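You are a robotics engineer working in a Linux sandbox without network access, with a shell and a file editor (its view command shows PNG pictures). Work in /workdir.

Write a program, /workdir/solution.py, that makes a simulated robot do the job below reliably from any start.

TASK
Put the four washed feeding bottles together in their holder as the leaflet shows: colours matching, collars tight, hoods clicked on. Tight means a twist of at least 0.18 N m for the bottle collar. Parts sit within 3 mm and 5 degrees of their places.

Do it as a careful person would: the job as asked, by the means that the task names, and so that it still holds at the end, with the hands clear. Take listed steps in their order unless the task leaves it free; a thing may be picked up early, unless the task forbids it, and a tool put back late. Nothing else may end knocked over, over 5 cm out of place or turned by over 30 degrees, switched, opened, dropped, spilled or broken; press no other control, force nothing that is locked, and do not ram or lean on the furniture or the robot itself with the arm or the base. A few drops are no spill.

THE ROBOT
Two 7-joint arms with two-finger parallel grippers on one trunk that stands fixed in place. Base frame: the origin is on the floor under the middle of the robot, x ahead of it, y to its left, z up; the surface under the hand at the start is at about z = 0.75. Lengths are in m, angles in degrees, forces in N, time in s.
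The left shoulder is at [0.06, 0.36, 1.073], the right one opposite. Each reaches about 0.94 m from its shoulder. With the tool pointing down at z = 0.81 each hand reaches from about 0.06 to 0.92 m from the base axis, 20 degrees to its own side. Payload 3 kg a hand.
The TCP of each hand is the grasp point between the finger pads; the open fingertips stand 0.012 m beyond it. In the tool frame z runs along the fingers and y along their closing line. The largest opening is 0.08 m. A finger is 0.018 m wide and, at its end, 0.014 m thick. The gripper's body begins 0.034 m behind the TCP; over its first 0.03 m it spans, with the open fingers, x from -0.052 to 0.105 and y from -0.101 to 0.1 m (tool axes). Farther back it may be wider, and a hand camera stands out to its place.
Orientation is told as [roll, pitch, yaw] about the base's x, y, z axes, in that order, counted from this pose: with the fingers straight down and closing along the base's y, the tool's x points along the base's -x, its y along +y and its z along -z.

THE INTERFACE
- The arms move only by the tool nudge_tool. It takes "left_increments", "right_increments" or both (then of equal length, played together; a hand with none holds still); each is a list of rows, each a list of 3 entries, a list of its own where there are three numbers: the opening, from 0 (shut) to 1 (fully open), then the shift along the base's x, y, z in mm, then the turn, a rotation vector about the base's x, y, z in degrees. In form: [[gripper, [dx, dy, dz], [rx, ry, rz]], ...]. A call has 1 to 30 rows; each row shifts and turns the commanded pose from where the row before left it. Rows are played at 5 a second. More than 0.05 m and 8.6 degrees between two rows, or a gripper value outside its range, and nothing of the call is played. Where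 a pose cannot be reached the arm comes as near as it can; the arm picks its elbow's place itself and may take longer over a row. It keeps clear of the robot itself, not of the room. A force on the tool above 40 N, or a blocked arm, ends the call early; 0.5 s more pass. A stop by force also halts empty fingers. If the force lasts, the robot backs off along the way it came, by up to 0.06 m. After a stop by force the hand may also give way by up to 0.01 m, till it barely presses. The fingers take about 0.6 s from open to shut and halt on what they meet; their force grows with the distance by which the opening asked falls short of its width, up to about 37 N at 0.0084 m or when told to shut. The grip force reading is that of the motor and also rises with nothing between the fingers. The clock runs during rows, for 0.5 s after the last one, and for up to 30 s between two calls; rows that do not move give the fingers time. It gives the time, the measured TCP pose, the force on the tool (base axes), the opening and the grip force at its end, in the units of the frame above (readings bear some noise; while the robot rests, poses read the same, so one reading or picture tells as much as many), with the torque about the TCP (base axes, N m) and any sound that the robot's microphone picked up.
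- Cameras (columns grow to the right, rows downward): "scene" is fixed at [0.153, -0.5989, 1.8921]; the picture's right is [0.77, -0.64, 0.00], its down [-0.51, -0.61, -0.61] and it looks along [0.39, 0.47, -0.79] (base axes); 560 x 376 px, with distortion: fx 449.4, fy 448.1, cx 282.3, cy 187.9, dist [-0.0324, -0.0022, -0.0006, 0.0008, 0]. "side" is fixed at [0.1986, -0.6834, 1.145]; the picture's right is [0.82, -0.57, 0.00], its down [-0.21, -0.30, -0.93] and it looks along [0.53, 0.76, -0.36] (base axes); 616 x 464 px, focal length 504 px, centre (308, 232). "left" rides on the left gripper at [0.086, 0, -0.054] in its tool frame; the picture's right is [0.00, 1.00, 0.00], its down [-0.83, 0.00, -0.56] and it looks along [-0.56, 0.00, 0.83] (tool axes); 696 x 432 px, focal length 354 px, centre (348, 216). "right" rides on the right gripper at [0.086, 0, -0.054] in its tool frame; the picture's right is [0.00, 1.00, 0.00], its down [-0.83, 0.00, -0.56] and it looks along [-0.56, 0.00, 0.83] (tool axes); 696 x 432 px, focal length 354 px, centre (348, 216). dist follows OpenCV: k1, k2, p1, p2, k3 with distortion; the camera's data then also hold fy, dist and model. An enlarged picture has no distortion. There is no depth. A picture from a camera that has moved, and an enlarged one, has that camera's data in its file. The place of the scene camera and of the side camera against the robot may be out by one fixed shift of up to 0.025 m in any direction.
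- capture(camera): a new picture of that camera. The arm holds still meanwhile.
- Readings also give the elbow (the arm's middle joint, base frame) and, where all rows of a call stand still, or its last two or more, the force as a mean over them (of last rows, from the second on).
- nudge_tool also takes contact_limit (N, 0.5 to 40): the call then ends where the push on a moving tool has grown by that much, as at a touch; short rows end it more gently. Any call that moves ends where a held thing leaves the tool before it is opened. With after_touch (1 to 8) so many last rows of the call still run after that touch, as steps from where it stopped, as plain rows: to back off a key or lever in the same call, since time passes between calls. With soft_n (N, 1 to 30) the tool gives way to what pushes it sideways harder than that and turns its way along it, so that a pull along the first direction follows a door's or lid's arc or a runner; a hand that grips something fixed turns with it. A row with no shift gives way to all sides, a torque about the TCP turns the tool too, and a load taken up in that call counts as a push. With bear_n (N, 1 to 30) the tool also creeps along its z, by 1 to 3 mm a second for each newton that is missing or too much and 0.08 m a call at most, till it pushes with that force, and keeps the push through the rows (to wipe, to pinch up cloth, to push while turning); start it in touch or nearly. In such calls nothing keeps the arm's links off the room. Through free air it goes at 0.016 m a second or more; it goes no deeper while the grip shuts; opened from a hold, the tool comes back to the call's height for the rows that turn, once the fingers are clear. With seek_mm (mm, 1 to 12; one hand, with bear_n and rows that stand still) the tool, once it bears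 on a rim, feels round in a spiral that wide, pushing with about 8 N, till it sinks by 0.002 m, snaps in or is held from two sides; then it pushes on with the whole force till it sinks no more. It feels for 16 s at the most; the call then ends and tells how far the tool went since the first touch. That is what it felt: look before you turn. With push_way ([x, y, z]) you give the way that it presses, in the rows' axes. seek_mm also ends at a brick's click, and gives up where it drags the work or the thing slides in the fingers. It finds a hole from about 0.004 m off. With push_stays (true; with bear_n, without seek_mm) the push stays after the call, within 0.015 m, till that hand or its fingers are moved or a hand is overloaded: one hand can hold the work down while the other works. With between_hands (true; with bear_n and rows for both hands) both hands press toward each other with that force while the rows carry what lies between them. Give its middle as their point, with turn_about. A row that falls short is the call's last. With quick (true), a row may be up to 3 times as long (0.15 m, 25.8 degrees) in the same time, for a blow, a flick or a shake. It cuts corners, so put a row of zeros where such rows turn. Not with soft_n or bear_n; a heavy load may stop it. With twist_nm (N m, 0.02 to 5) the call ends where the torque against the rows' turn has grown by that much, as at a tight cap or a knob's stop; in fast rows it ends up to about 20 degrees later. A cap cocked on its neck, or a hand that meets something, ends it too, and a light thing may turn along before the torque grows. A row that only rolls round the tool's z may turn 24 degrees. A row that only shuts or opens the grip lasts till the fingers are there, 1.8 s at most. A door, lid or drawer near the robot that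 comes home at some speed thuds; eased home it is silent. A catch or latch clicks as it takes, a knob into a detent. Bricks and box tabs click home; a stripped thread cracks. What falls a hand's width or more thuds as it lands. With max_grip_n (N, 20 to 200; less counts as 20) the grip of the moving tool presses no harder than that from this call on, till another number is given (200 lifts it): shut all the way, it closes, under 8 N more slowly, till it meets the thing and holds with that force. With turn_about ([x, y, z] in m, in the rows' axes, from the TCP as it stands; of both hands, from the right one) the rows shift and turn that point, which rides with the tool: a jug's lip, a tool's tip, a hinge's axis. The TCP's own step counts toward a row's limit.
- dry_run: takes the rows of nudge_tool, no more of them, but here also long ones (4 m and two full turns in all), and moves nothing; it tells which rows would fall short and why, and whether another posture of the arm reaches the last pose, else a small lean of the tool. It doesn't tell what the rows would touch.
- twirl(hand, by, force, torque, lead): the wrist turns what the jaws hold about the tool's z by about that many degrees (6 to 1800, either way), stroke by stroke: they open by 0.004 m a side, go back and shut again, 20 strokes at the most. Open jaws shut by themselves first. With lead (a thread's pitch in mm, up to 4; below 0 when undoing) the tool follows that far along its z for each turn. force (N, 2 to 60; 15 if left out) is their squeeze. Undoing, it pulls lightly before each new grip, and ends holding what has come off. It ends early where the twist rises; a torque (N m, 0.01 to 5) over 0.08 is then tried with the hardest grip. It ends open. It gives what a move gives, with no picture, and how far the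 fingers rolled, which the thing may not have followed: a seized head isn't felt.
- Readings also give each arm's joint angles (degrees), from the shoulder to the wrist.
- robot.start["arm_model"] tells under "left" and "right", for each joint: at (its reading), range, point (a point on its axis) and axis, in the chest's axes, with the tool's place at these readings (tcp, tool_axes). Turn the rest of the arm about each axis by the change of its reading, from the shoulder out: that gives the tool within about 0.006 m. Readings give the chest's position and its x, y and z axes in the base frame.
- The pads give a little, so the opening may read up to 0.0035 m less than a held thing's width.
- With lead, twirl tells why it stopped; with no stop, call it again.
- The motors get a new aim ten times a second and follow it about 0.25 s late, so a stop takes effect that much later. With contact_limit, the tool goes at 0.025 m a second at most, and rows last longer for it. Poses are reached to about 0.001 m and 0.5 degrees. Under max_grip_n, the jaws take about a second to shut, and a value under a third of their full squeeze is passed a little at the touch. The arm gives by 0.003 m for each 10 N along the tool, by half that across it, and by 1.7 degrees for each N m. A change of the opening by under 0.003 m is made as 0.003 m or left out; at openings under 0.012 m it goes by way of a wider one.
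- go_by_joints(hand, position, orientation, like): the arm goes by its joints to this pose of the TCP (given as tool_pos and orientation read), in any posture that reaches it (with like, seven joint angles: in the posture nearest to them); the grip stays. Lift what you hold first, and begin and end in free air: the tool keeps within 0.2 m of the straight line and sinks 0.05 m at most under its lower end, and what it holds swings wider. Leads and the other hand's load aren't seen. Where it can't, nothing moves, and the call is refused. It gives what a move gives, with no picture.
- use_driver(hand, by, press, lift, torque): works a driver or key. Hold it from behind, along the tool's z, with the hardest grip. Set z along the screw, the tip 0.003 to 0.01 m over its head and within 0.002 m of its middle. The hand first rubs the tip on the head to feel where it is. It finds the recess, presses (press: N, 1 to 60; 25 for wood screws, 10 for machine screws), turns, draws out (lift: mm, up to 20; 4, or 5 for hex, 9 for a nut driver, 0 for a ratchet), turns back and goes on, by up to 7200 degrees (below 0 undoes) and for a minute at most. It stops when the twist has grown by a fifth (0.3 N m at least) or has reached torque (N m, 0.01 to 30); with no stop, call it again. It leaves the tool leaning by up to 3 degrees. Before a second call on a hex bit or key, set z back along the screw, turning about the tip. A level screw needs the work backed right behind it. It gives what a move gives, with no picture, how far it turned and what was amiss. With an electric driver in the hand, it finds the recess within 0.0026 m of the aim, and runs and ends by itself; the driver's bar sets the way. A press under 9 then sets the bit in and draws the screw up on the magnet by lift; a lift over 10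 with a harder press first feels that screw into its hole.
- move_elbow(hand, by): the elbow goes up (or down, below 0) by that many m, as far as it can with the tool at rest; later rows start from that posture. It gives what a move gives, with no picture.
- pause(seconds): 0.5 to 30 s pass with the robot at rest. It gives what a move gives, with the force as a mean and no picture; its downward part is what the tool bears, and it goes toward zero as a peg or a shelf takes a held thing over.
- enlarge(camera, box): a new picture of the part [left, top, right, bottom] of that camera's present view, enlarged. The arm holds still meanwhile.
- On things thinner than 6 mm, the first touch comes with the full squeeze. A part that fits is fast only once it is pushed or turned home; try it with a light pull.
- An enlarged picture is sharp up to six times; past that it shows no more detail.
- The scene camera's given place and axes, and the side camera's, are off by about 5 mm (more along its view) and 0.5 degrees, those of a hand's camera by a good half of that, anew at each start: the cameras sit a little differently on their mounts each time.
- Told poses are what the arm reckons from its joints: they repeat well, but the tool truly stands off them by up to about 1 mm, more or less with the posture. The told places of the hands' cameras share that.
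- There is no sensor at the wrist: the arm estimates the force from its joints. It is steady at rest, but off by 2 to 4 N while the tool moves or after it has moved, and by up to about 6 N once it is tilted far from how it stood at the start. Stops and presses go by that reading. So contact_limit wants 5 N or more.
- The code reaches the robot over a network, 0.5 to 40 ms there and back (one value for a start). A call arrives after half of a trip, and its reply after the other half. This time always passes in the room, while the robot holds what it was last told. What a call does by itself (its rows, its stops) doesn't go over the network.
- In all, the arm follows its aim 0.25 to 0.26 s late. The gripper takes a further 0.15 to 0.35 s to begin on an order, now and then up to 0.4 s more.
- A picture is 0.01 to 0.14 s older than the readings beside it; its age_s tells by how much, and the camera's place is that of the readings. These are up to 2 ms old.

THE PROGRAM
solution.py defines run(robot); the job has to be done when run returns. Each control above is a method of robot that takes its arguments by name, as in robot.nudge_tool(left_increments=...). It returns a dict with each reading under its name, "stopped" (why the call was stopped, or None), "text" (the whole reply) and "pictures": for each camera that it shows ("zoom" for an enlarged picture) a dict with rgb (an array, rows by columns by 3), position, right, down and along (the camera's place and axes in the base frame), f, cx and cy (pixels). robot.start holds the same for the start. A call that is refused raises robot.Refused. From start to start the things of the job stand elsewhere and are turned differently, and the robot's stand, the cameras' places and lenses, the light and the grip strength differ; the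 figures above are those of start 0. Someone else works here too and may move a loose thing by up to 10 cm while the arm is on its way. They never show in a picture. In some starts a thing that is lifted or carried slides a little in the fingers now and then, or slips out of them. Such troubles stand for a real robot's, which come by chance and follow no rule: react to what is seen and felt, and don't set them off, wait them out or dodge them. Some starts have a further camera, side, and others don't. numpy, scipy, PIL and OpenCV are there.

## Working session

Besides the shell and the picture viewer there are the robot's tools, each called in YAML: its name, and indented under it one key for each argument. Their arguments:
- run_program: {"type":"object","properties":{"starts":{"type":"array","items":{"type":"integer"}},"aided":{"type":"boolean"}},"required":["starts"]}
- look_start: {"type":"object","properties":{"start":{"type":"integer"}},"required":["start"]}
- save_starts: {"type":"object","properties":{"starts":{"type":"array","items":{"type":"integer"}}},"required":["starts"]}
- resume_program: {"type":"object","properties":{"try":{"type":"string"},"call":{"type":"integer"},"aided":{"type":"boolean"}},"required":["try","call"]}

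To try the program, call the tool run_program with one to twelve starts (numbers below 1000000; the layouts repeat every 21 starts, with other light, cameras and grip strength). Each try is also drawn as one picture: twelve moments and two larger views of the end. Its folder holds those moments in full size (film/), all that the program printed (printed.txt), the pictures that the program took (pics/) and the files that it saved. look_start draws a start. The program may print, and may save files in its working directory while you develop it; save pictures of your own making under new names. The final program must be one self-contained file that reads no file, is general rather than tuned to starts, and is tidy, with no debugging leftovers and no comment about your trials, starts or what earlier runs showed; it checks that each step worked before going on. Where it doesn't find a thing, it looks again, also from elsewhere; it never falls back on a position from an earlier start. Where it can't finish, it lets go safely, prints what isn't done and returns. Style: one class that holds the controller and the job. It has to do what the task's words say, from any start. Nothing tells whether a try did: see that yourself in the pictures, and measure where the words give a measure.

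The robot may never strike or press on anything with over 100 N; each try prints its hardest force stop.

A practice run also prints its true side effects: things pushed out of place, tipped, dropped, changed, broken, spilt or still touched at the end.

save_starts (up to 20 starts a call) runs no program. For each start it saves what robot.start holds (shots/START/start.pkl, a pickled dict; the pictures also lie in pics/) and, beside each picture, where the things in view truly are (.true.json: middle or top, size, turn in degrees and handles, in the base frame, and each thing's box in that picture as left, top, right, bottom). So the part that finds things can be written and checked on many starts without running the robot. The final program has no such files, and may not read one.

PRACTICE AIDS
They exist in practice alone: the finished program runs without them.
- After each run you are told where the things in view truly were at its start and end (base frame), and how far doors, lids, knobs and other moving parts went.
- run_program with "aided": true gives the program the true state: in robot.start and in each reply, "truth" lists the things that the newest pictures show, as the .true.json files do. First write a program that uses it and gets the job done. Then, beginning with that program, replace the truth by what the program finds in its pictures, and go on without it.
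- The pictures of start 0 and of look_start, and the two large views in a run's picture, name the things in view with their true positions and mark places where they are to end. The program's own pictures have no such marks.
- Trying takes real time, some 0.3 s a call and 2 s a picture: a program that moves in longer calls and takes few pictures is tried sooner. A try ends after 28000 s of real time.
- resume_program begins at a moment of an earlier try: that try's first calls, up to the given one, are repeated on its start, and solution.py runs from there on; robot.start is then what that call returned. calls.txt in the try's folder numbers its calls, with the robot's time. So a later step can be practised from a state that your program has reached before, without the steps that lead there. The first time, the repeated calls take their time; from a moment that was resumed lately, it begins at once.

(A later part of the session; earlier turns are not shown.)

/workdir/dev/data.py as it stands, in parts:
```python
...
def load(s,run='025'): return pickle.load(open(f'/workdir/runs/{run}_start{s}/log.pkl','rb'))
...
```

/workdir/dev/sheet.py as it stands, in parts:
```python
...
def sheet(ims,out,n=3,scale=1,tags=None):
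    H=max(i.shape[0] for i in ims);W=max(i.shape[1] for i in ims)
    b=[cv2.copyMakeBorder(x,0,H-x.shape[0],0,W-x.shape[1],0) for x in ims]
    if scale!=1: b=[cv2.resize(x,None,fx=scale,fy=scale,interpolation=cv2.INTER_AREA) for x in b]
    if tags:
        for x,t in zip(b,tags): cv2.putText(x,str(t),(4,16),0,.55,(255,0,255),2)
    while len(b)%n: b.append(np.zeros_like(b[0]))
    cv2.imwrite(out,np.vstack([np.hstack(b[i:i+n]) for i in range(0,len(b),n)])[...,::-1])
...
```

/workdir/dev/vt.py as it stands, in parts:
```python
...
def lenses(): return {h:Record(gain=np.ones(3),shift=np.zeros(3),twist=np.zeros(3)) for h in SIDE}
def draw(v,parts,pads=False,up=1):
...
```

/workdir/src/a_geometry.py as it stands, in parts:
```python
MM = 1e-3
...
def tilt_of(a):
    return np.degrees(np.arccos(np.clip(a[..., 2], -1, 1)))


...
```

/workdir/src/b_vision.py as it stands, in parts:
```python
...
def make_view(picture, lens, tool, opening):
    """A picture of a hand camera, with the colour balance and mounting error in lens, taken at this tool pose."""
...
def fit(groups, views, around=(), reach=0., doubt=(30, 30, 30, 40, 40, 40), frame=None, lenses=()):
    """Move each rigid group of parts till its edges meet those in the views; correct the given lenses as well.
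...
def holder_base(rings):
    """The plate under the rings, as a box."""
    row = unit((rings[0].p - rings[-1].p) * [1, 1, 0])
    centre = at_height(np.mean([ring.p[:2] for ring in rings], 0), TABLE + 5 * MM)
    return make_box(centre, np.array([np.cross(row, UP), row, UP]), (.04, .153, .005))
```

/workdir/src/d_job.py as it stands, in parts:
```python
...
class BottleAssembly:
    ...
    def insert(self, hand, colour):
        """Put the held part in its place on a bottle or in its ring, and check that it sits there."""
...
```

```bash
cd /workdir && ls runs | tail -5; for s in 0 3 4; do echo == $s; cut -c1-230 runs/026_start$s/printed.txt | head -75; done
```

```text
025_start120
025_start125
026_start0
026_start3
026_start4
== 0
[38 t52] SURVEY [0.6706 0.1355 0.76  ] 4 blocks; wanted [] cpu 47 [array([0.4, 1. , 1.3]), array([-1. , -2.4, -0.7])]
   weak: []
[38 t52]  take left ring/blue [671.4 174.6 760. ] t0 q0.56 slant 0 w0.0586
[47 t102]    down [-0.7  0.1 -0.4] F [0.2, -0.4, 0.4] tilt 0
[48 t103]    seen ring/blue [670.3 174.5 759.9] t0 q0.58 moved [-1.  -0.  -0.1]  tool [-0.1, 0.0, -30.0] w 0.0585 37.1
[54 t110] ROOM [ -1.1 -10.4  -0. ] [1.8, 1.3, 1.3, 1.3]
[54 t110] STEP bottle
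[54 t110]  take left bottle/blue [642.3 533.9 757.4] t0 q0.77 slant 0 w0.05
[62 t126]    down [-0.3  0.2  0.2] F [-0.8, -1.8, 1.2] tilt 0
[63 t127]    seen bottle/blue [641.6 534.1 757.4] t0 q0.79 moved [-0.7  0.3 -0. ]  ERR [ 0.4  0.1 -0.6] tilt 0 tool [0.2, -0.1, -30.2] w 0.0493 36.8
[66 t129]    held d[ 0.  -0.6 -0.1] da[ 0.6 -0.2  0. ] q0.86 w0.0493  ERR [-0.4  0.6 -0.2] tilt 0
[70 t136]    held d[-1.  -1.7  1. ] da[1.  0.4 0. ] q0.38 w0.0489  ERR [ 0.4 -0.5 -1. ] tilt 1
[70 t136]    stack blue [670.2 164.5 760. ] d[ 0.1  0.3 -0. ] off-ring [0. 0.] q [0.44] 
[73 t141]    down [ 0.1 -0.1  0.1] F [0.6, -2.5, 0.3] tilt 2
[78 t146]    stack blue [670.1 165.2 760. ] d[-0.2  0.7 -0. ] off-ring [0. 0.] q [0.55] 
[78 t146]    seated bottle/blue [671.  165.8 759. ] t0 q0.73 off [ 0.9  0.7 -1. ]  ERR [ 0.8  0.  -1. ] tilt 0
[78 t146] STEP bottle
[78 t146]  take left bottle/pink [650.3 405.6 757.5] t0 q0.79 slant 0 w0.05
[86 t160]    down [ 0.3  0.  -0.8] F [-1.3, 0.0, 1.8] tilt 0
[87 t162]    seen bottle/pink [649.7 406.3 757.6] t0 q0.88 moved [-0.6  0.5  0.1]  ERR [-0.4  0.3 -0.4] tilt 1 tool [0.2, -0.1, -45.1] w 0.0494 36.9
[90 t164]    held d[-0.  -0.6 -0.1] da[ 0.9 -0.1  0. ] q0.78 w0.0494  ERR [ 0.4  0.6 -0.9] tilt 1
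[94 t169]    held d[ 0.4 -0.1  0.5] da[0.2 0.2 0. ] q0.76 w0.0494  ERR [ 0.7  1.4 -1.2] tilt 0
[94 t169]    stack pink [671.6 243.9 760. ] d[0.3 0.6 0. ] off-ring [0. 0.] q [0.69] 
[97 t174]    down [ 0.3 -0.1 -0.2] F [-0.7, -1.8, 0.2] tilt 1
[102 t180]    stack pink [671.8 243.9 760. ] d[ 0.2 -0.1  0. ] off-ring [0. 0.] q [0.58] 
[102 t180]    seated bottle/pink [672.1 243.6 759.6] t0 q0.68 off [ 0.4 -0.3 -0.4]  ERR [ 0.9  0.9 -0.4] tilt 0
[102 t180] STEP bottle
[102 t180]  take left bottle/yellow [763.9 415.9 757.6] t0 q0.75 slant 0 w0.05
[110 t193]    down [-0.3  0.1 -0. ] F [0.0, -0.2, -0.9] tilt 3
[111 t194]    seen bottle/yellow [763.9 416.5 757.6] t3 q0.83 moved [-1.4  3.  -0. ]  ERR [-0.5  4.  -0.4] tilt 0 tool [0.6, -3.1, -75.1] w 0.0486 37.1
[114 t197]    held d[-0.5  0.2 -0.4] da[ 0.1  0.6 -0. ] q0.57 w0.0486  ERR [ 0.6  2.9 -0.2] tilt 0
[118 t203]    held d[ 0.5 -0.3  0.5] da[ 0.5  1.8 -0. ] q0.76 w0.0486  ERR [ 0.7  1.  -0.2] tilt 3
[118 t203]    stack yellow [669.7  88.9 760. ] d[0.1 1.5 0. ] off-ring [0. 0.] q [0.31] 
[121 t208]    down [-0.3 -0.3 -0.3] F [0.4, -0.7, 0.4] tilt 3
[126 t213]    stack yellow [670.1  89.  760. ] d[0.4 0.1 0. ] off-ring [0. 0.] q [0.41] 
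[126 t213]    seated bottle/yellow [669.2  87.9 759.9] t1 q0.30 off [-0.9 -1.2 -0.1]  ERR [ 1.5 -1.  -0.1] tilt 0
[126 t213] STEP bottle
[126 t213]  take left bottle/green [568.3 517.2 757.1] t0 q0.69 slant 0 w0.05
[130 t219]    seen bottle/green [568.7 523.4 757.4] t6 q0.03 moved [ 0.2  0.2 -0. ]  ERR [ 1.3  0.3 -0.9] tilt 0 tool [0.5, -0.1, -75.4] w 0.0796 0.1
[130 t219] FAILED
Setback: the green bottle is not where it was
[166 t270] SURVEY [0.67   0.1266 0.76  ] 4 blocks; wanted [] cpu 12 [array([0.6, 1.2, 1.3]), array([-1.1, -2.4, -0.6])]
   weak: []
[166 t270] STEP bottle
[166 t270]  take left bottle/green [568.9 517.3 756.8] t0 q0.60 slant 0 w0.05
[174 t294]    down [-0.3 -0.1 -0.8] F [1.3, -2.1, 0.5] tilt 1
[175 t296]    seen bottle/green [569.6 517.  756.9] t1 q0.80 moved [ 0.  -0.5  0.1]  ERR [ 2.   0.9 -1.1] tilt 1 tool [0.1, 0.5, -150.1] w 0.049 37.3
[178 t298]    held d[-0.3  0.7 -1.5] da[ 0.2 -0.7 -0. ] q0.77 w0.049  ERR [3.  0.6 0.4] tilt 1
[182 t305]    held d[-0.3  0.7 -0.3] da[-0.1 -0.1 -0. ] q0.81 w0.0488  ERR [3.  0.9 0.9] tilt 1
[182 t305]    stack green [670.8   9.9 760. ] d[3.1 0.6 0. ] off-ring [0. 0.] q [0.29] 
[185 t310]    down [ 0.5 -0.1  0.9] F [0.2, -3.8, 2.3] tilt 1
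[190 t316]    stack green [670.7  10.  760. ] d[-0.1  0.1  0. ] off-ring [0. 0.] q [0.32] 
[190 t316]    seated bottle/green [669.9   9.5 760.4] t0 q0.70 off [-0.8 -0.5  0.4]  ERR [ 3.2 -0.1  0.4] tilt 0
[190 t316] STEP tube
[190 t316]  take right tube/white [493.5 405.7 760.9] t78 q0.55 slant 45 w0.015
[195 t333]    seen tube/white [493.5 405.7 760.9] t78 q0.00 moved [0. 0. 0.]  ERR [ 1.3  0.2 -0.5] tilt 78 tool [9.1, -32.3, 62.8] w 0.08 0.1
[195 t333] FAILED
Setback: the white tube is not where it was
[231 t384] SURVEY [0.6701 0.1266 0.76  ] 4 blocks; wanted [] cpu 9 [array([0.6, 1.4, 1.3]), array([-1.1, -2.8, -0.9])]
   weak: []
[231 t384] STEP tube
[231 t384]  take right tube/white [493.3 405.4 761. ] t78 q0.66 slant 45 w0.015
[236 t410]    seen tube/white [493.3 405.4 761. ] t78 q0.00 moved [ 0. -0.  0.]  ERR [ 1.2 -0.1 -0.5] tilt 78 tool [8.9, -32.2, 63.0] w 0.08 0.1
[236 t410] FAILED
Setback: the white tube is not where it was
[272 t462] SURVEY [0.6707 0.1267 0.76  ] 4 blocks; wanted [] cpu 10 [array([0.6, 0.9, 1.3]), array([-1.1, -2.8, -0.7])]
   weak: []
[272 t462] STEP tube
[272 t462]  take right tube/white [493.3 405.6 761. ] t78 q0.64 slant 45 w0.015
[276 t481]    seen tube/white [493.3 405.6 761. ] t78 q0.00 moved [0. 0. 0.]  ERR [ 1.2  0.  -0.5] tilt 78 tool [-9.9, -32.6, 76.5] w 0.08 0.1
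[276 t481] FAILED
Setback: the white tube is not where it was
[312 t533] SURVEY [0.6702 0.1264 0.76  ] 4 blocks; wanted [] cpu 9 [array([0.6, 1.1, 1.1]), array([-1. , -2.7, -0.9])]
   weak: []
[312 t533] STEP tube
== 3
[38 t51] SURVEY [0.6571 0.0307 0.76  ] 6 blocks; wanted [] cpu 50 [array([-0.1,  2. ,  7.4]), array([ 1.2, -0.3, -3.3])]
   weak: ['tube/white [366.8 482.7 750. ] t68 q0.59 s0.58']
[38 t51]  take left ring/blue [658.1  69.8 760. ] t0 q0.57 slant 0 w0.0586
[47 t100]    down [ 0.2  0.4 -0.6] F [-2.3, -0.2, -1.1] tilt 0
[48 t102]    seen ring/blue [657.8  69.6 760.6] t0 q0.53 moved [-0.3 -0.1  0.6]  tool [-0.1, -0.6, -30.4] w 0.0587 28.1
[54 t108] ROOM [-0.4 -0.1  0. ] [1.3, 1.2, 1.3, 1.2]
[54 t108] STEP bottle
[54 t108]  take left bottle/pink [630.7 445.3 758.1] t0 q0.78 slant 0 w0.05
[62 t124]    down [0.  0.3 0. ] F [-1.3, 0.9, -0.9] tilt 0
[63 t126]    seen bottle/pink [630.7 445.5 758.1] t0 q0.84 moved [0.1 0.2 0. ]  ERR [-0.  -0.6  0.1] tilt 0 tool [-0.1, 0.2, -30.6] w 0.049 28.6
[66 t128]    held d[-0.2 -0.4 -1.2] da[ 0.1 -0.5 -0. ] q0.79 w0.049  ERR [ 0.4 -0.4  0.7] tilt 0
[70 t134]    held d[-0.1  0.   0.3] da[-0.   0.2  0. ] q0.75 w0.049  ERR [-0.1 -0.7  0.5] tilt 1
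[70 t134]    stack pink [659.8 147.9 760. ] d[ 0. -0.  0.] off-ring [0. 0.] q [0.58] 
[73 t138]    down [-0.4  0.   0.9] F [-2.7, -0.4, 0.1] tilt 0
[78 t144]    stack pink [660.  148.1 760. ] d[0.2 0.2 0. ] off-ring [0. 0.] q [0.57] 
[78 t144]    seated bottle/pink [660.1 147.4 760.5] t0 q0.72 off [ 0.1 -0.7  0.5]  ERR [ 0.9 -0.3  0.5] tilt 0
[78 t144] STEP bottle
[78 t144]  take left bottle/yellow [709.1 346.4 758.7] t0 q0.71 slant 0 w0.05
[86 t158]    down [ 0.5 -0.2 -0.3] F [-1.9, 0.1, 0.8] tilt 0
[87 t160]    seen bottle/yellow [709.2 347.  758.7] t0 q0.87 moved [ 0.1  0.5 -0. ]  ERR [ 0.2 -0.2  0.7] tilt 0 tool [0.0, 0.6, -90.6] w 0.0486 27.4
[90 t162]    held d[-0.6  0.1 -0.4] da[ 0.3 -0.5  0. ] q0.89 w0.0486  ERR [ 0.8 -0.3  0.6] tilt 0
[94 t168]    held d[ 0.   0.  -0.2] da[0.1 0.2 0. ] q0.83 w0.0486  ERR [ 0.8 -0.9  1. ] tilt 0
[94 t168]    stack yellow [656.7  -8.4 760. ] d[ 0.7 -0.1  0. ] off-ring [0. 0.] q [0.57] 
[97 t174]    stop stopped in row 12 (left hand): the force on the tool changed by as much as was asked None [0.6553, -0.0083, 0.8463] F [-1.5, 0.5, 0.1] w 0.0486
[97 t174]    down [-0.6 -0.2  1. ] F [-1.5, 0.5, 0.1] tilt 1
[102 t179]    stack yellow [656.4  -8.3 760. ] d[-0.3  0.2  0. ] off-ring [0. 0.] q [0.42] 
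[102 t179]    seated bottle/yellow [655.3  -8.8 760.4] t0 q0.73 off [-1.1 -0.5  0.4]  ERR [ 0.4 -0.7  0.4] tilt 0
[102 t179] STEP bottle
[102 t179]  take left bottle/green [530.3 374.  758.3] t0 q0.71 slant 0 w0.05
[110 t194]    down [ 0.4 -0.4  0.3] F [-1.9, -0.9, -1.2] tilt 4
[111 t195]    seen bottle/green [531.2 374.9 758.4] t4 q0.84 moved [ 0.7 -3.3  0. ]  ERR [ 0.9 -3.3  0.3] tilt 0 tool [0.0, 4.5, -90.7] w 0.049 28.1
[114 t197]    held d[-0.4  0.1 -1. ] da[-0.2 -1.4 -0. ] q0.56 w0.049  ERR [ 0.5 -3.4  1.5] tilt 0
[118 t204]    held d[ 0.6 -0.2 -1.8] da[ 0.4 -1.4  0. ] q0.59 w0.049  ERR [-0.  -1.7  2.8] tilt 3
[118 t204]    stack green [654.1 -87.6 760. ] d[-0.6 -1.1 -0. ] off-ring [0. 0.] q [0.25] 
[121 t209]    stop stopped in row 12 (left hand): the force on the tool changed by as much as was asked None [0.6542, -0.0934, 0.8468] F [-1.9, 2.4, 1.0] w 0.049
[121 t209]    down [ 0.1 -1.1  3.2] F [-1.9, 2.4, 1.0] tilt 3
[126 t215]    stack green [654.1 -87.3 760. ] d[-0.   0.3 -0. ] off-ring [0. 0.] q [0.37] 
[126 t215]    seated bottle/green [653.6 -87.8 760.7] t0 q0.60 off [-0.5 -0.5  0.7]  ERR [ 0.7 -1.7  0.7] tilt 0
[126 t215] STEP bottle
[126 t215]  take right bottle/blue [436.4 323.8 758.6] t0 q0.72 slant 0 w0.05
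[135 t236]    down [-0.1 -0.5  0.1] F [-1.5, 0.1, 0.1] tilt 0
[136 t238]    seen bottle/blue [434.4 324.8 758.1] t0 q0.74 moved [-1.9  1.  -0.5]  ERR [-1.5  0.7  0.1] tilt 0 tool [0.0, 0.3, -15.2] w 0.049 27.7
[139 t240]    held d[-0.8  0.4  0.6] da[-0.2 -0.1 -0. ] q0.82 w0.0493  ERR [-1.5  0.3 -0.3] tilt 0
[140 t245]    stop stopped in row 12 (right hand): the held thing left the tool thud [0.6272, 0.1028, 1.0059] F [-0.6, 0.6, 0.1] w 0.0
[142 t246] FAILED
Setback: the bottle is not in the right hand
[176 t292] SURVEY [0.6564 0.0314 0.76  ] 4 blocks; wanted [('bottle', 'blue')] cpu 25 [array([0.2, 1.9, 7.3]), array([ 0.9, -0.3, -3.3])]
   weak: ['tube/white [366.6 481.9 750.2] t68 q0.65 s0.58', 'hood/green [ 479.7 -424.2  748.7] t1 q0.54 s0.47']
[176 t292] STEP bottle
[176 t292] FAILED
Setback: a bottle is not to be seen
[210 t366] SURVEY [0.6566 0.031  0.76  ] 4 blocks; wanted [('hood', 'green')] cpu 30 [array([0.3, 2.1, 7.4]), array([ 1. , -0.3, -3.1])]
   weak: ['tube/white [366.6 482.  750.5] t69 q0.67 s0.58', 'bottle/blue [599.5 130.5 757.7] t15 q0.24 s0.46', 'tube/white [792.6 354.4 751.5] t0 q0.50 s0.60']
[210 t366] STEP bottle
[210 t366]  take right bottle/blue [599.5 130.5 757.7] t15 q0.24 slant -15 w0.05
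[218 t406]    seen bottle/blue [580.2 138.7 755.9] t3 q0.15 moved [-3.3  4.6 -0.1]  ERR [4.2 2.1 5.8] tilt 0 tool [0.5, -17.6, 163.3] w 0.0799 0.1
[218 t406] FAILED
Setback: the blue bottle is not where it was
[254 t458] SURVEY [0.6566 0.0309 0.76  ] 4 blocks; wanted [] cpu 28 [array([0.2, 1.7, 7.4]), array([ 1.1, -0.2, -3.3])]
   weak: ['tube/white [366.7 482.1 750.4] t69 q0.61 s0.58', 'bottle/blue [578.2 134.3 751.2] t0 q0.55 s0.52', 'tube/white [792.5 354.9 751.2] t0 q0.53 s0.64']
[254 t458] STEP bottle
[254 t458]  take left bottle/blue [578.2 134.3 751.2] t0 q0.55 slant 0 w0.05
[262 t499]    down [ 0.8 -0.3 -0. ] F [-1.6, 1.3, 1.0] tilt 0
[263 t500]    seen bottle/blue [579.4 134.6 750.7] t0 q0.72 moved [ 1.3 -0.1 -0.4]  ERR [0.5 0.5 0.7] tilt 0 tool [-0.2, 0.1, -135.0] w 0.0493 27.7
[266 t503]    held d[-2.  -0.2  2.4] da[0.3 0.8 0. ] q0.43 w0.0493  ERR [-1.5 -2.2 -1.3] tilt 0
[270 t507]    held d[-0.8 -0.7  1. ] da[ 0.6  0.7 -0. ] q0.33 w0.0493  ERR [-3.1 -3.2 -2.9] tilt 1
[270 t507]    stack blue [659.   69.1 760. ] d[ 1.3 -0.8  0. ] off-ring [0. 0.] q [0.6] 
[273 t512]    stop stopped in row 7 (left hand): the force on the tool changed by as much as was asked None [0.6617, 0.0736, 0.8677] F [-3.0, 1.4, -1.3] w 0.0493
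[273 t512]    down [-0.8  0.2 18.4] F [-3.0, 1.4, -1.3] tilt 2
[278 t516]    held d[-1.8 -0.9  0.4] da[ 0.5 -1.1 -0. ] q0.35 w0.0493  ERR [-2.4 -3.3 -3. ] tilt 3
[278 t516]    stack blue [659.   69.3 760. ] d[-0.   0.2  0. ] off-ring [0. 0.] q [0.58] 
[281 t521]    stop stopped in row 7 (left hand): the force on the tool changed by as much as was asked None [0.6622, 0.0724, 0.8685] F [-1.4, 1.6, -1.0] w 0.0493
[281 t521]    down [-0.4 -1.1 18.7] F [-1.4, 1.6, -1.0] tilt 1
[286 t525]    held d[-2.   0.3 -0. ] da[-0.1 -1.4 -0. ] q0.35 w0.0493  ERR [-3.1 -3.2 -3.1] tilt 3
[286 t525]    stack blue [659.2  69.3 760. ] d[0.2 0.  0. ] off-ring [0. 0.] q [0.58] 
== 4
[38 t51] SURVEY [0.5284 0.0266 0.76  ] 4 blocks; wanted [] cpu 55 [array([ 4.2,  0.5, -3.3]), array([ 1.6,  0.2, -2.7])]
   weak: []
[38 t51]  take right ring/blue [517.1  64.  760. ] t0 q0.67 slant 0 w0.0586
[46 t93]    down [ 0.7  0.3 -0.1] F [0.7, 0.5, 0.5] tilt 0
[47 t95]    seen ring/blue [518.2  63.6 760.4] t0 q0.51 moved [ 1.2 -0.4  0.4]  tool [0.2, -0.7, 164.9] w 0.058 27.8
[53 t102] ROOM [1. 0. 0.] [1.3, 1.2, 1.2, 1.3]
[53 t102] STEP bottle
[53 t102]  take left bottle/yellow [660.1 392.9 758.6] t0 q0.77 slant 0 w0.05
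[62 t124]    down [-0.3  1.4  0.7] F [0.0, 1.0, 0.1] tilt 0
[63 t126]    seen bottle/yellow [659.4 392.7 758.9] t0 q0.83 moved [-0.2 -0.1  0.3]  ERR [-1.4 -0.2  0.9] tilt 0 tool [-0.1, -0.2, -0.1] w 0.0486 27.8
[66 t128]    held d[-0.5 -0.4 -0.9] da[ 0.3 -0.3 -0. ] q0.76 w0.0486  ERR [-1.5  1.   1.9] tilt 0
[70 t134]    held d[-0.1  0.2  0.2] da[-0.1 -0.  -0. ] q0.73 w0.0486  ERR [-0.5  0.8  0.9] tilt 0
[70 t134]    stack yellow [539.2 -10.6 760. ] d[-1.6  0.2  0. ] off-ring [0. 0.] q [0.58] 
[73 t139]    down [0.1 0.  1.2] F [-1.5, 0.6, 3.8] tilt 0
[78 t144]    stack yellow [539.  -10.9 760. ] d[-0.2 -0.4  0. ] off-ring [0. 0.] q [0.53] 
[78 t144]    seated bottle/yellow [539.3 -10.4 760.9] t0 q0.80 off [0.4 0.5 0.9]  ERR [-0.8 -0.3  0.9] tilt 0
[78 t144] STEP bottle
[78 t144]  take right bottle/blue [384.9 297.3 759.2] t0 q0.84 slant 0 w0.05
[87 t165]    down [-0.4 -0.8 -0.7] F [0.1, -0.4, 0.4] tilt 0
[88 t168]    seen bottle/blue [385.4 297.2 758.9] t0 q0.69 moved [ 0.3  0.1 -0.2]  ERR [-0.6  0.3  0.9] tilt 0 tool [0.0, 0.3, -15.3] w 0.0493 27.9
[91 t170]    held d[-0.2  0.3  0.2] da[-0.3  0.  -0. ] q0.79 w0.0493  ERR [-0.4  0.4  0.5] tilt 0
[95 t175]    held d[-1.6  1.5  1.1] da[-0.8 -0.1 -0. ] q0.41 w0.0493  ERR [ 1.9 -0.3 -0.9] tilt 0
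[95 t175]    stack blue [517.1  64.  760. ] d[0.8 0.1 0. ] off-ring [0. 0.] q [0.55] 
[98 t180]    down [ 0.7 -0.4  0.2] F [0.1, 0.5, 0.1] tilt 1
[103 t186]    stack blue [517.1  64.1 760. ] d[-0.   0.1  0. ] off-ring [0. 0.] q [0.53] 
[103 t186]    seated bottle/blue [516.   63.4 760.4] t0 q0.72 off [-1.1 -0.7  0.4]  ERR [0.1 0.5 0.4] tilt 0
[103 t186] STEP bottle
[103 t186]  take left bottle/green [570.  412.6 758.6] t0 q0.67 slant 0 w0.05
[112 t204]    down [0.9 0.1 0.2] F [-0.2, -1.2, -0.4] tilt 0
[113 t205]    seen bottle/green [569.4 412.6 759. ] t0 q0.85 moved [-0.3  0.1  0.3]  ERR [-1.4  0.7  1. ] tilt 0 tool [-0.2, 0.2, 0.0] w 0.0493 27.9
[116 t208]    held d[-0.2  0.5 -0. ] da[-0.1 -0.2  0. ] q0.87 w0.0493  ERR [-0.9  0.5  0.8] tilt 0
[120 t214]    held d[ 0.  -1.2 -0.5] da[ 0.2 -0.2  0. ] q0.76 w0.0493  ERR [-0.6  0.9  1.6] tilt 0
[120 t214]    stack green [561.7 -85.1 760. ] d[-1.   0.4  0. ] off-ring [0. 0.] q [0.56] 
[123 t220]    down [0.2 0.1 1.5] F [-0.2, -1.1, 3.0] tilt 0
[128 t225]    stack green [561.6 -85.  760. ] d[-0.1  0.   0. ] off-ring [0. 0.] q [0.58] 
[128 t225]    seated bottle/green [562.4 -85.1 761.1] t0 q0.69 off [ 0.8 -0.1  1.1]  ERR [-0.6 -0.1  1.1] tilt 0
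[128 t225] STEP bottle
[128 t225]  take left bottle/pink [398.6 441.6 758.3] t0 q0.76 slant 15 w0.05
[136 t240]    down [ 0.6 -0.   0.5] F [-0.1, -0.3, 0.7] tilt 15
[137 t241]    seen bottle/pink [398.9 441.2 758.5] t0 q0.85 moved [ 0.2 -0.3  0.3]  ERR [-1.   0.2  0.5] tilt 0 tool [0.1, 15.4, -15.4] w 0.0493 27.5
[140 t243]    held d[-0.3  0.2 -0.6] da[-0.  -0.1 -0. ] q0.86 w0.0493  ERR [-0.4  0.7  1.2] tilt 0
[144 t249]    held d[-0.7 -0.7  0. ] da[-0.  0. -0.] q0.79 w0.0493  ERR [ 0.1 -0.5  1.3] tilt 0
[144 t249]    stack pink [494.3 138.6 760. ] d[-1.3 -1.5  0. ] off-ring [0. 0.] q [0.64] 
[147 t254]    down [ 0.3 -0.   0.9] F [-0.2, 0.2, 1.6] tilt 15
[152 t259]    stack pink [493.9 138.9 760. ] d[-0.3  0.3  0. ] off-ring [0. 0.] q [0.56] 
[152 t259]    seated bottle/pink [494.6 138.1 760.6] t0 q0.70 off [ 0.7 -0.8  0.6]  ERR [-0.6  0.3  0.6] tilt 0
[152 t259] STEP tube
[152 t259]  take left tube/white [435.8 424.7 761.8] t78 q0.72 slant -45 w0.015
[160 t275]    down [ 0.1  0.6 -0.2] F [0.0, 0.5, 1.1] tilt 36
[161 t277]    seen tube/white [436.2 424.6 761.9] t78 q0.78 moved [ 0.5 -0.1  0. ]  ERR [-0.1  0.   0.6] tilt 78 tool [-20.7, 30.3, -52.5] w 0.0129 28.1
[164 t279]    held d[-0.9  0.3  0.6] da[-0.2 -0.2  0.2] q0.77 w0.0129  ERR [ 0.5 -0.4 -0.2] tilt 78
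[168 t285] FAILED
Setback: the tube is not in the left hand
[169 t290]    stop  thud [0.33, 0.4503, 1.08] F [2.0, -0.7, -2.0] w 0.08
[202 t332] SURVEY [0.5285 0.0269 0.76  ] 4 blocks; wanted [('tube', 'white')] cpu 17 [array([ 4. ,  0.9, -3.1]), array([ 1.8,  0.4, -2.8])]
   weak: []
[202 t332] STEP tube
[202 t332]  take left tube/white [617.3 242.7 762.3] t85 q0.53 slant -45 w0.015
[210 t366]    down [ 0.2 -0.7  0.7] F [-0.4, -0.1, 3.0] tilt 40
[211 t367]    seen tube/white [617.1 241.5 762.2] t85 q0.63 moved [-0.  -1.2 -0.1]  ERR [-0.7 -0.8 -0.3] tilt 86 tool [2.3, 39.8, -68.1] w 0.0137 27.8
[214 t370]    held d[ 0.2  0.6 -0. ] da[-0.6  0.3  0.6] q0.65 w0.0137  ERR [ 0.1 -1.3 -0.5] tilt 86
[218 t376]    held d[ 0.4 -0.6 -0.2] da[ 0.2  0.4 -0.2] q0.39 w0.0137  ERR [-0.5  0.9  0.7] tilt 1
[218 t376] FAILED
Setback: the holder is not where it was
[218 t376]  set down tube/white [448.3  21.8 753.9] t78 q0.00
[222 t384]    held d[-1.4  0.8 -0.8] da[-0.3  0.   0.3] q0.77 w0.0137  ERR [-2.8  0.8 -0.7] tilt 78
[224 t387]    down [1.2 0.4 0.3] F [-1.0, -2.1, -1.0] tilt 32
[261 t441] SURVEY [0.5283 0.0267 0.76  ] 4 blocks; wanted [('tube', 'white')] cpu 19 [array([ 4.4,  1.1, -2.9]), array([ 1.7,  0.2, -2.7])]
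   weak: []
[261 t441] STEP tube
[261 t441]  take left tube/white [451.4  21.  754.3] t79 q0.54 slant -45 w0.015
[270 t484]    down [-0.2 -0.   0.9] F [-1.6, -0.2, 0.2] tilt 36
[271 t485]    seen tube/white [450.6  22.1 755.7] t81 q0.51 moved [-1.   0.8  0. ]  ERR [-1.6  0.4  0.4] tilt 79 tool [2.7, 35.7, -171.6] w 0.0137 28.3
[274 t488]    held d[-2.3  0.1  0.8] da[-0.1 -2.   0.1] q0.75 w0.0137  ERR [-2.8 -0.  -0.7] tilt 79
[276 t493] FAILED
```

```bash
cd /workdir && cat dev/sheet.py dev/vt.py dev/data.py | head -130; cat > /tmp/sh.py <<'EOF'
import sys,cv2,numpy as np
# usage: sh.py out ncols scale files...
out,n,scale=sys.argv[1],int(sys.argv[2]),float(sys.argv[3]); ims=[]
for f in sys.argv[4:]:
    im=cv2.imread(f)
    if im is None: print('missing',f); continue
    im=cv2.resize(im,(int(696*scale),int(432*scale)),interpolation=cv2.INTER_AREA)
    cv2.putText(im,f.split('runs/')[-1][-32:],(4,im.shape[0]-6),0,.45,(255,255,0),1); ims.append(im)
while len(ims)%n: ims.append(np.zeros_like(ims[0]))
cv2.imwrite(out,np.vstack([np.hstack(ims[i:i+n]) for i in range(0,len(ims),n)]))
EOF
cp /tmp/sh.py dev/sh.py; python3 dev/sh.py /tmp/a.png 2 1 runs/026_start0/v_0130.jpg runs/026_start0/v_0195.jpg runs/026_start3/v_0266.jpg runs/026_start3/v_0270.jpg runs/026_start4/v_0168.jpg runs/026_start4/v_0218.jpg
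```

```text
import pickle,sys,cv2,numpy as np,glob
def sheet(ims,out,n=3,scale=1,tags=None):
    H=max(i.shape[0] for i in ims);W=max(i.shape[1] for i in ims)
    b=[cv2.copyMakeBorder(x,0,H-x.shape[0],0,W-x.shape[1],0) for x in ims]
    if scale!=1: b=[cv2.resize(x,None,fx=scale,fy=scale,interpolation=cv2.INTER_AREA) for x in b]
    if tags:
        for x,t in zip(b,tags): cv2.putText(x,str(t),(4,16),0,.55,(255,0,255),2)
    while len(b)%n: b.append(np.zeros_like(b[0]))
    cv2.imwrite(out,np.vstack([np.hstack(b[i:i+n]) for i in range(0,len(b),n)])[...,::-1])
def log(run): return pickle.load(open(glob.glob(f'/workdir/runs/{run}*/log.pkl')[0],'rb'))
if __name__=='__main__':
    L=log(sys.argv[1]); idx=[int(a) for a in sys.argv[4:]] or range(len(L))
    sheet([L[i]['rgb'] for i in idx],'/tmp/m.png',int(sys.argv[2]),float(sys.argv[3]),[f"{i} {L[i]['tag']}" for i in idx])
import sys,time; sys.path.insert(0,'/workdir/dev')
from data import *
for f in('head','a_geometry','b_vision','c_planning'): exec(compile(open(f'/workdir/src/{f}.py').read(),f'/workdir/src/{f}.py','exec'))
def mk(l,lens):
    h=l['cam']; st=l['state']
    tool=(np.array(st[h+'_tool_pos']),Rotation.from_euler('xyz',st[h+'_orientation'],degrees=True).as_matrix()@DOWNWARD)
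    v=make_view(l,lens[h],tool,st[h+'_gripper_width']); v.tag=l['tag']; v.cam=h; return v
def lenses(): return {h:Record(gain=np.ones(3),shift=np.zeros(3),twist=np.zeros(3)) for h in SIDE}
def draw(v,parts,pads=False,up=1):
    im=np.clip(v.rgb*v.lens.gain,0,255).astype(np.uint8); im=cv2.resize(im,None,fx=up,fy=up,interpolation=cv2.INTER_CUBIC)
    for p in parts:
        P,N,T,s=outline(p,v.eye,max(1.5*MM,np.linalg.norm(p.p-v.eye)/100)); k=~hidden(P,v.eye,[o for o in parts if o is not p])
        for (x,y),f in zip((project(v,P[k])+.5)*up-.5,s[k]):
            if abs(x)<3000 and abs(y)<3000: cv2.circle(im,(int(x*16),int(y*16)),12,(255,0,0) if f else (0,255,255),-1,cv2.LINE_AA,4)
    if pads:
        for x,y in (project(v,pad_edges(v)[0])+.5)*up-.5: cv2.circle(im,(int(x*16),int(y*16)),12,(255,0,255),-1,cv2.LINE_AA,4)
    return im
def calib(s):
    L=load(s); lens=lenses(); V=[mk(l,lens) for l in L]
    for h in SIDE: lens[h].gain=balance([v for v in V if v.cam==h and not v.tag.startswith('close')])
    for v in V: develop(v)
    S=[v for v in V if not v.tag.startswith('close')]
    rings=[search('ring',c,V[:1],[V[0].clear],(.65,.05),(.25,.35)) for c in COLOURS]
    sc=[round(r.score,2) for r in rings]
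    for r in rings: r.p[2]=.76
    fit(rings,S,reach=.009,give=lambda p:np.diag([0,0,1/.004,100,100,0]),lenses=list(lens.values()))
    for v in V: develop(v)
    return L,lens,V,S,rings,sc
KIND={'feeding bottle':'bottle','vent tube':'tube','rubber teat':'teat','bottle collar':'collar','bottle hood':'hood'}
def prep(s):
    L=load(s); lens=lenses(); V=[mk(l,lens) for l in L]
    S=[v for v in V if not v.tag.startswith('close')]
    for h in SIDE: lens[h].gain=balance([v for v in S if v.cam==h])
    for h in SIDE: lens[h].shift=pad_shift([v for v in S if v.cam==h])
    for v in V: develop(v)
    return L,lens,V,S
def true_rings(L):
    t=[t for t in truth(L) if 'holder' in t['name']][0]
    return [make_part('ring',c,np.r_[t['centre'][:2],.76]+heading(np.radians(t['yaw']))*(k-1.5)*.078) for k,c in enumerate(COLOURS)]
PADS=0
def calib(s):
    L,lens,V,S=prep(s)
    rings=[search('ring',c,V[:1],[V[0].clear],(.65,.05),(.25,.35)) for c in COLOURS]
    fit([[r] for r in rings],S,reach=.009,doubt=(9,9,.5,.3,.3,1),lenses=list(lens.values()))
    for v in V: develop(v)
    return L,lens,V,S,rings
def scene(s,verbose=True):
    L,lens,V,S,rings=calib(s); c=np.mean([r.p for r in rings],0); tm=[time.time()]
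    leaf=find_leaflet(S,c); known=list(rings); tm.append(time.time()); boxes=[leaf,holder_base(rings)]
    def find(kind,colour):
        p=search(kind,colour,S,[unexplained(v,known+boxes) for v in S],c+[.02,0,0],(.3,.6),known+boxes)
        if p: fit([[p]],S,known+boxes,reach=.004); known.append(p)
        return p
    for col in COLOURS: find('bottle',col)
    tm.append(time.time())
    for kind in('collar','hood'):
        for col in COLOURS: find(kind,col)
    for i in range(4): find('teat','amber')
    tm.append(time.time())
    B=find_blocks(S,[unexplained(v,known+boxes) for v in S],c,(.3,.5))
    boxes+=[make_box(np.r_[b,.792],np.eye(3),(.012,.012,.034)) for b in B]
    for i in range(4): find('tube','white')
    tm.append(time.time())
    fit([[p] for p in known if p.quality>.3],S,boxes,doubt=(3,3,1,3,3,3),lenses=list(lens.values())); [develop(v) for v in V]
    floor=map_floor(S,[unexplained(v,known+boxes) for v in S],c); tm.append(time.time())
    return Record(L=L,lens=lens,V=V,S=S,parts=known,boxes=boxes,floor=floor,c=c,tm=np.diff(tm))
def report(W):
    out=[]
    for t in truth(W.L):
        if t['name'] not in KIND: continue
        k=KIND[t['name']]; p=min([p for p in W.parts if p.kind==k],key=lambda p:np.linalg.norm(middle(p)-t['centre']))
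        e=(middle(p)-t['centre'])/MM
        if np.linalg.norm(e)>2.5 or abs(tilt_of(p.a)-t['tilt'])>5: out.append(f"{k} {t['centre']} e{e.round(1)} tilt {tilt_of(p.a):.0f}/{t['tilt']} q{p.quality:.2f}")
    return out
def loadscene(s):
    lens,parts,boxes,floor,c=pickle.load(open(f'/tmp/scene{s}.pkl','rb')); L=load(s); V=[mk(l,lens) for l in L]
    return Record(L=L,lens=lens,V=V,S=[v for v in V if not v.tag.startswith('close')],parts=parts,boxes=boxes,floor=floor,c=c)
def scene2(s):
    L,lens,V,S,rings=calib(s); c=np.mean([r.p for r in rings],0)
    leaf=find_leaflet(S,c); known=list(rings); boxes=[leaf,holder_base(rings)]; blocks=[]
    def find(kind,colour):
        k=known+boxes+blocks
        p=search(kind,colour,S,[unexplained(v,k) for v in S],c+[.02,0,0],(.3,.55),k)
        if p: fit([[p]],S,k,reach=.004); known.append(p)
        return p
    for kind in('bottle','collar','hood'):
        for col in COLOURS: find(kind,col)
    for i in range(4): find('teat','amber')
    H=find_holes(S,[unexplained(v,known+boxes) for v in S],c,(.3,.5)); blocks=row_of_blocks(H)
    for i in range(4): find('tube','white')
    blocks=row_of_blocks(H+[p.p[:2] for p in known if p.kind=='tube' and p.a[2]>.95]); boxes+=blocks
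    fit([[p] for p in known if p.quality>.3],S,boxes,doubt=(3,3,1,3,3,3),lenses=list(lens.values())); [develop(v) for v in V]
    floor=map_floor(S,[unexplained(v,known+boxes) for v in S],c)
    return Record(L=L,lens=lens,V=V,S=S,parts=known,boxes=boxes,floor=floor,c=c)
import pickle,glob,numpy as np,cv2,sys
sys.path.insert(0,'/workdir/dev')
from sheet import sheet
np.set_printoptions(precision=4,suppress=True,linewidth=200)
STARTS=[105,106,107,108,109,110,111,112,113,114,120,125]
def load(s,run='025'): return pickle.load(open(f'/workdir/runs/{run}_start{s}/log.pkl','rb'))
def truth(L):
    T=[]
    for l in L:
        for t in l['truth'] or []:
            if not any(u['name']==t['name'] and np.linalg.norm(np.subtract(u['centre'],t['centre']))<.01 for u in T): T.append(t)
    return T
```

View /tmp/a.png

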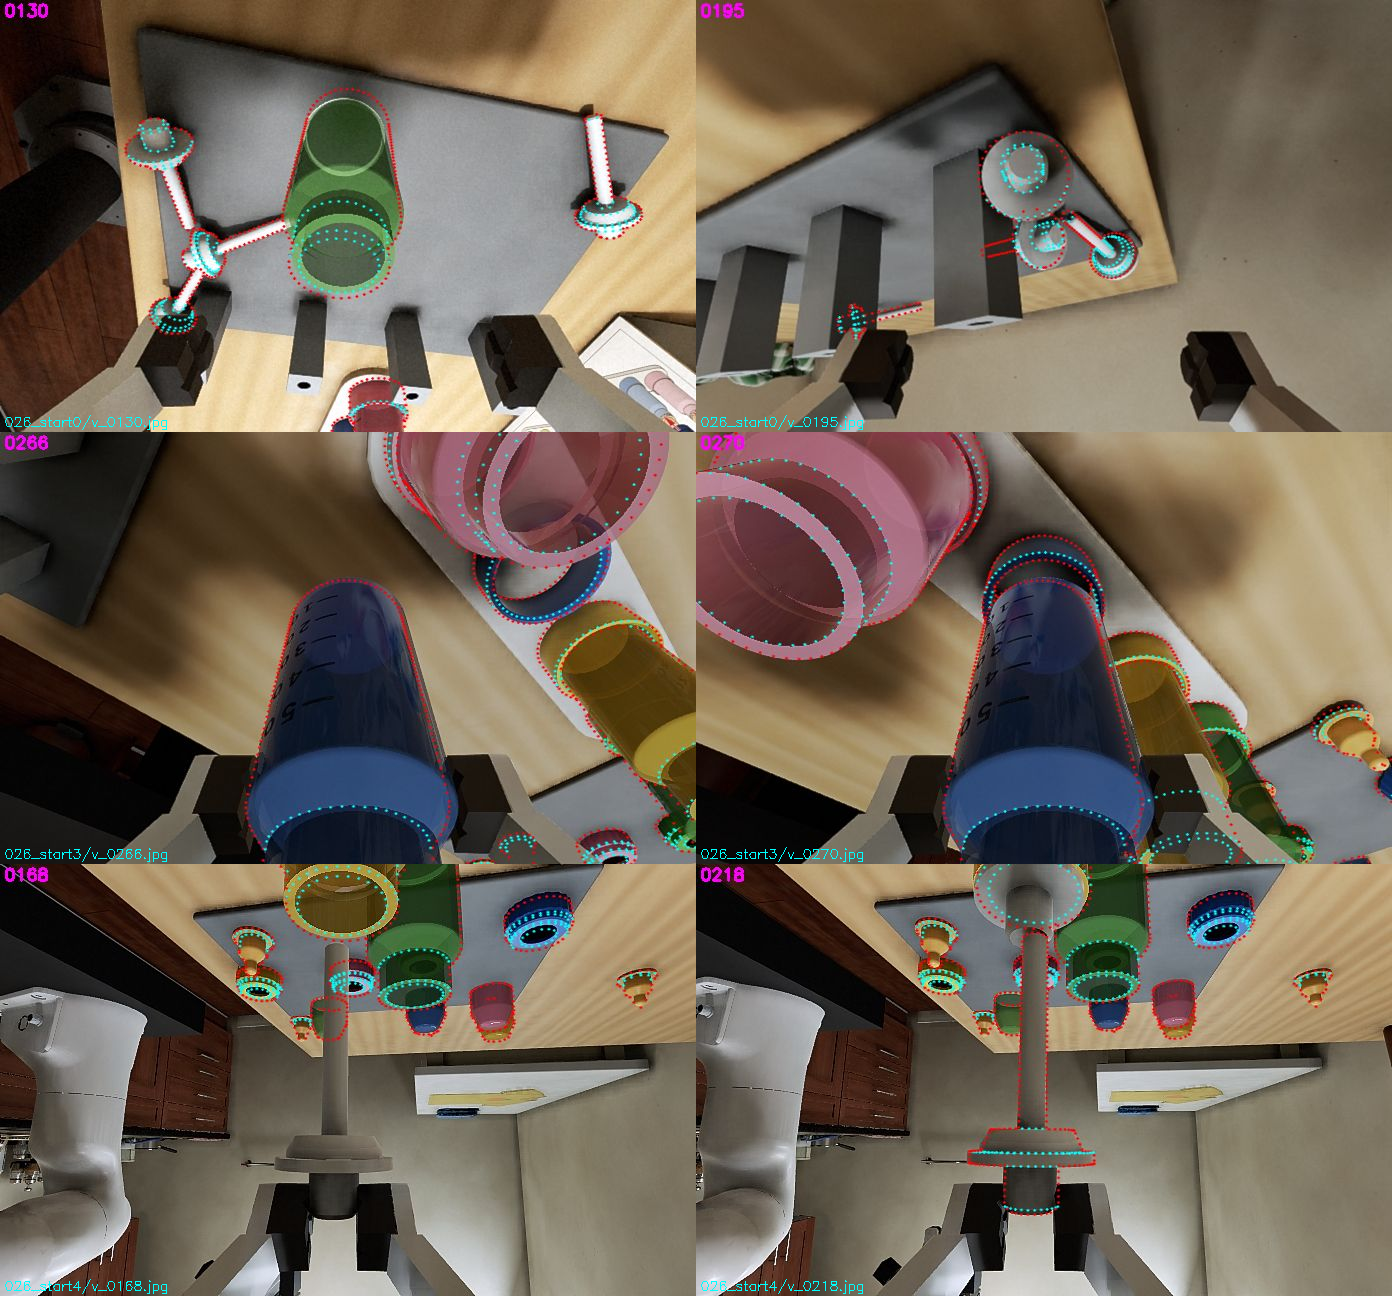

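```bash
cd /workdir && ls runs/026_start0 | head -80 | tr '\n' ' '; ls runs/026_start0/pics | head -12; cat runs/026_start0/pics/$(ls runs/026_start0/pics | grep json | sed -n 8p); head -12 runs/026_start0/calls.txt | cut -c1-200; python3 dev/sh.py /tmp/a.png 2 1 runs/026_start0/v_010[5-7].jpg runs/026_start3/v_010[5-7].jpg runs/026_start0/v_0114.jpg runs/026_start0/v_0118.jpg
```

```text
calls.txt film film.png pics printed.txt solution.py state_0038.pkl state_0054.pkl state_0078.pkl state_0102.pkl state_0126.pkl state_0130.pkl state_0166.pkl state_0190.pkl state_0195.pkl state_0231.pkl state_0236.pkl state_0272.pkl state_0276.pkl state_0312.pkl state_0317.pkl state_0353.pkl state_0357.pkl state_0393.pkl state_0398.pkl state_0434.pkl state_0438.pkl state_0474.pkl state_0478.pkl state_0514.pkl state_0518.pkl state_0554.pkl state_0559.pkl state_0595.pkl state_0600.pkl v_0005.jpg v_0009.jpg v_0012.jpg v_0015.jpg v_0018.jpg v_0021.jpg v_0026.jpg v_0029.jpg v_0032.jpg v_0035.jpg v_0038.jpg v_0043.jpg v_0054.jpg v_0058.jpg v_0066.jpg v_0070.jpg v_0078.jpg v_0082.jpg v_0090.jpg v_0094.jpg v_0102.jpg v_0106.jpg v_0114.jpg v_0118.jpg v_0126.jpg v_0130.jpg v_0137.jpg v_0140.jpg v_0143.jpg v_0146.jpg v_0149.jpg v_0154.jpg v_0157.jpg v_0160.jpg v_0163.jpg v_0166.jpg v_0170.jpg v_0178.jpg v_0182.jpg v_0190.jpg v_0195.jpg v_0202.jpg v_0205.jpg v_0208.jpg v_0211.jpg 000_left.json
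000_left.png
000_right.json
000_right.png
000_scene.json
000_scene.png
000_side.json
000_side.png
006_left.json
006_left.png
011_left.json
011_left.png
{"position": [0.7025, 0.4158, 1.1196], "right": [1.0, 0.0001, -0.0023], "down": [0.0005, -0.9782, 0.2075], "along": [-0.0022, -0.2075, -0.9782], "f": 353.6, "cx": 348.0, "cy": 216.0, "age_s": 0.035}1 2.2 s nudge_tool
2 5.6 s nudge_tool
3 8.9 s nudge_tool
4 9.6 s nudge_tool
5 9.6 s capture
6 11.1 s nudge_tool
7 13.3 s nudge_tool
8 14.1 s nudge_tool
9 14.1 s capture
10 16.4 s nudge_tool
11 17.1 s nudge_tool
12 17.1 s capture
```

View /tmp/a.png

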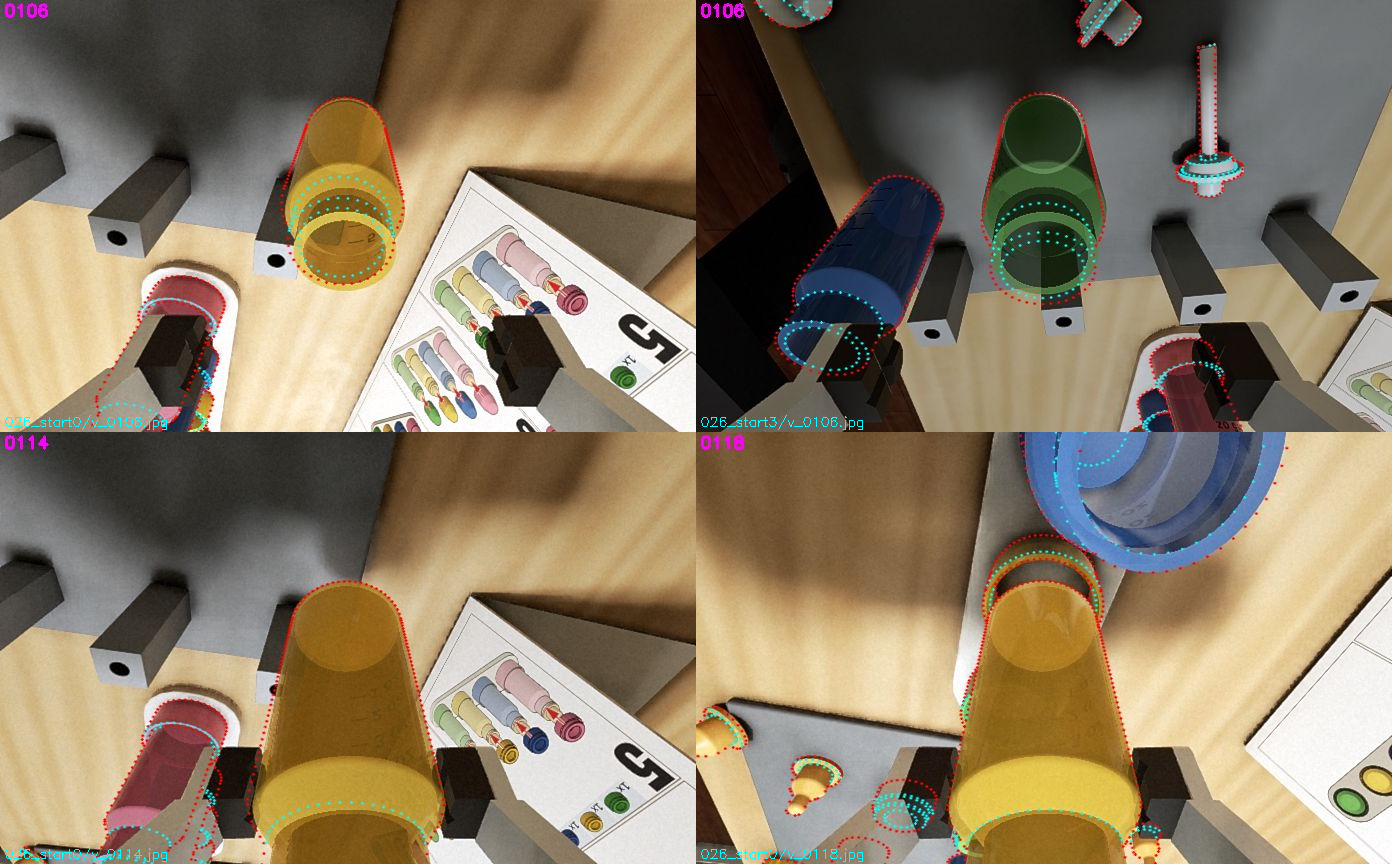

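```bash
cd /workdir && cat > dev/rp.py <<'EOF'
import sys,os; os.environ['OMP_NUM_THREADS']=os.environ['OPENBLAS_NUM_THREADS']='1'
sys.path.insert(0,'/workdir/dev')
from vt import *
import json,copy
def state(run,call):
    S={}
    for f in sorted(glob.glob(f'/workdir/runs/{run}/state_*.pkl')):
        if int(f[-8:-4])<=call: S.update(pickle.load(open(f,'rb')))
    return Record(**S)
def view(run,call,S=None):
    S=S or state(run,call); V=pickle.load(open(f'/workdir/runs/{run}/views.pkl','rb'))
    caps=[int(l.split()[0]) for l in open(f'/workdir/runs/{run}/calls.txt') if l.split()[-1]=='capture']
    pics=[f for f in sorted(glob.glob(f'/workdir/runs/{run}/pics/*.png'),key=lambda f:int(f.split('/')[-1].split('_')[0])) if not f.split('/')[-1].startswith('000')]
    f=pics[caps.index(call)-len(caps)]; P=json.load(open(f[:-3]+'json')); P['rgb']=cv2.imread(f)[...,::-1].copy()
    hand,tool,opening=V[call]; v=make_view(P,S.lenses[hand],tool,opening); v.hand=hand; return v
def things(S):
    R=[s[0] for s in S.stacks.values()]
    return S.loose+S.fixtures+sum(S.stacks.values(),[])+[holder_base(R)]
def nearest(S,p,kind=None): return min([x for x in S.loose if kind in(None,x.kind)],key=lambda x:np.linalg.norm(x.p[:2]-p[:2]))
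def d(p): return f"{p.kind}/{p.colour} {(p.p / MM).round(1)} t{tilt_of(p.a):.1f} q{p.quality:.2f}"
def show(ims,n=2,scale=1): sheet(ims,'/tmp/a.png',n,scale)
EOF
cat > /tmp/t.py <<'EOF'
from rp import *
ims=[]
for run,call,at in(('026_start0',106,(.764,.416)),('026_start0',130,(.568,.517)),('026_start3',106,(.530,.374))):
    S=state(run,call-1); v=view(run,call,S); p=nearest(S,at,'bottle'); print(d(p))
    ar=[t for t in things(S) if t is not p]
    ims.append(draw(v,[p],True))
    for reach in(0,.005):
        q=copy.deepcopy(p); fit([[q]],[v],ar,reach,(6,6,.7,5,5,5)); print('  ',reach,d(q)); ims.append(draw(v,[q]))
show([i[60:330,220:480] for i in ims],3,2)
EOF
cd dev && python3 /tmp/t.py 2>&1 | tail -20 || true; PYTHONPATH=/workdir/dev python3 /tmp/t.py
```

```text
Traceback (most recent call last):
  File "/tmp/t.py", line 1, in <module>
    from rp import *
ModuleNotFoundError: No module named 'rp'Traceback (most recent call last):
  File "/tmp/t.py", line 1, in <module>
    from rp import *
  File "/workdir/dev/rp.py", line 3, in <module>
    from vt import *
  File "/workdir/dev/vt.py", line 2, in <module>
    from data import *
  File "/workdir/dev/data.py", line 1, in <module>
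    import pickle,glob,numpy as np,cv2,sys
ModuleNotFoundError: No module named 'cv2'
```

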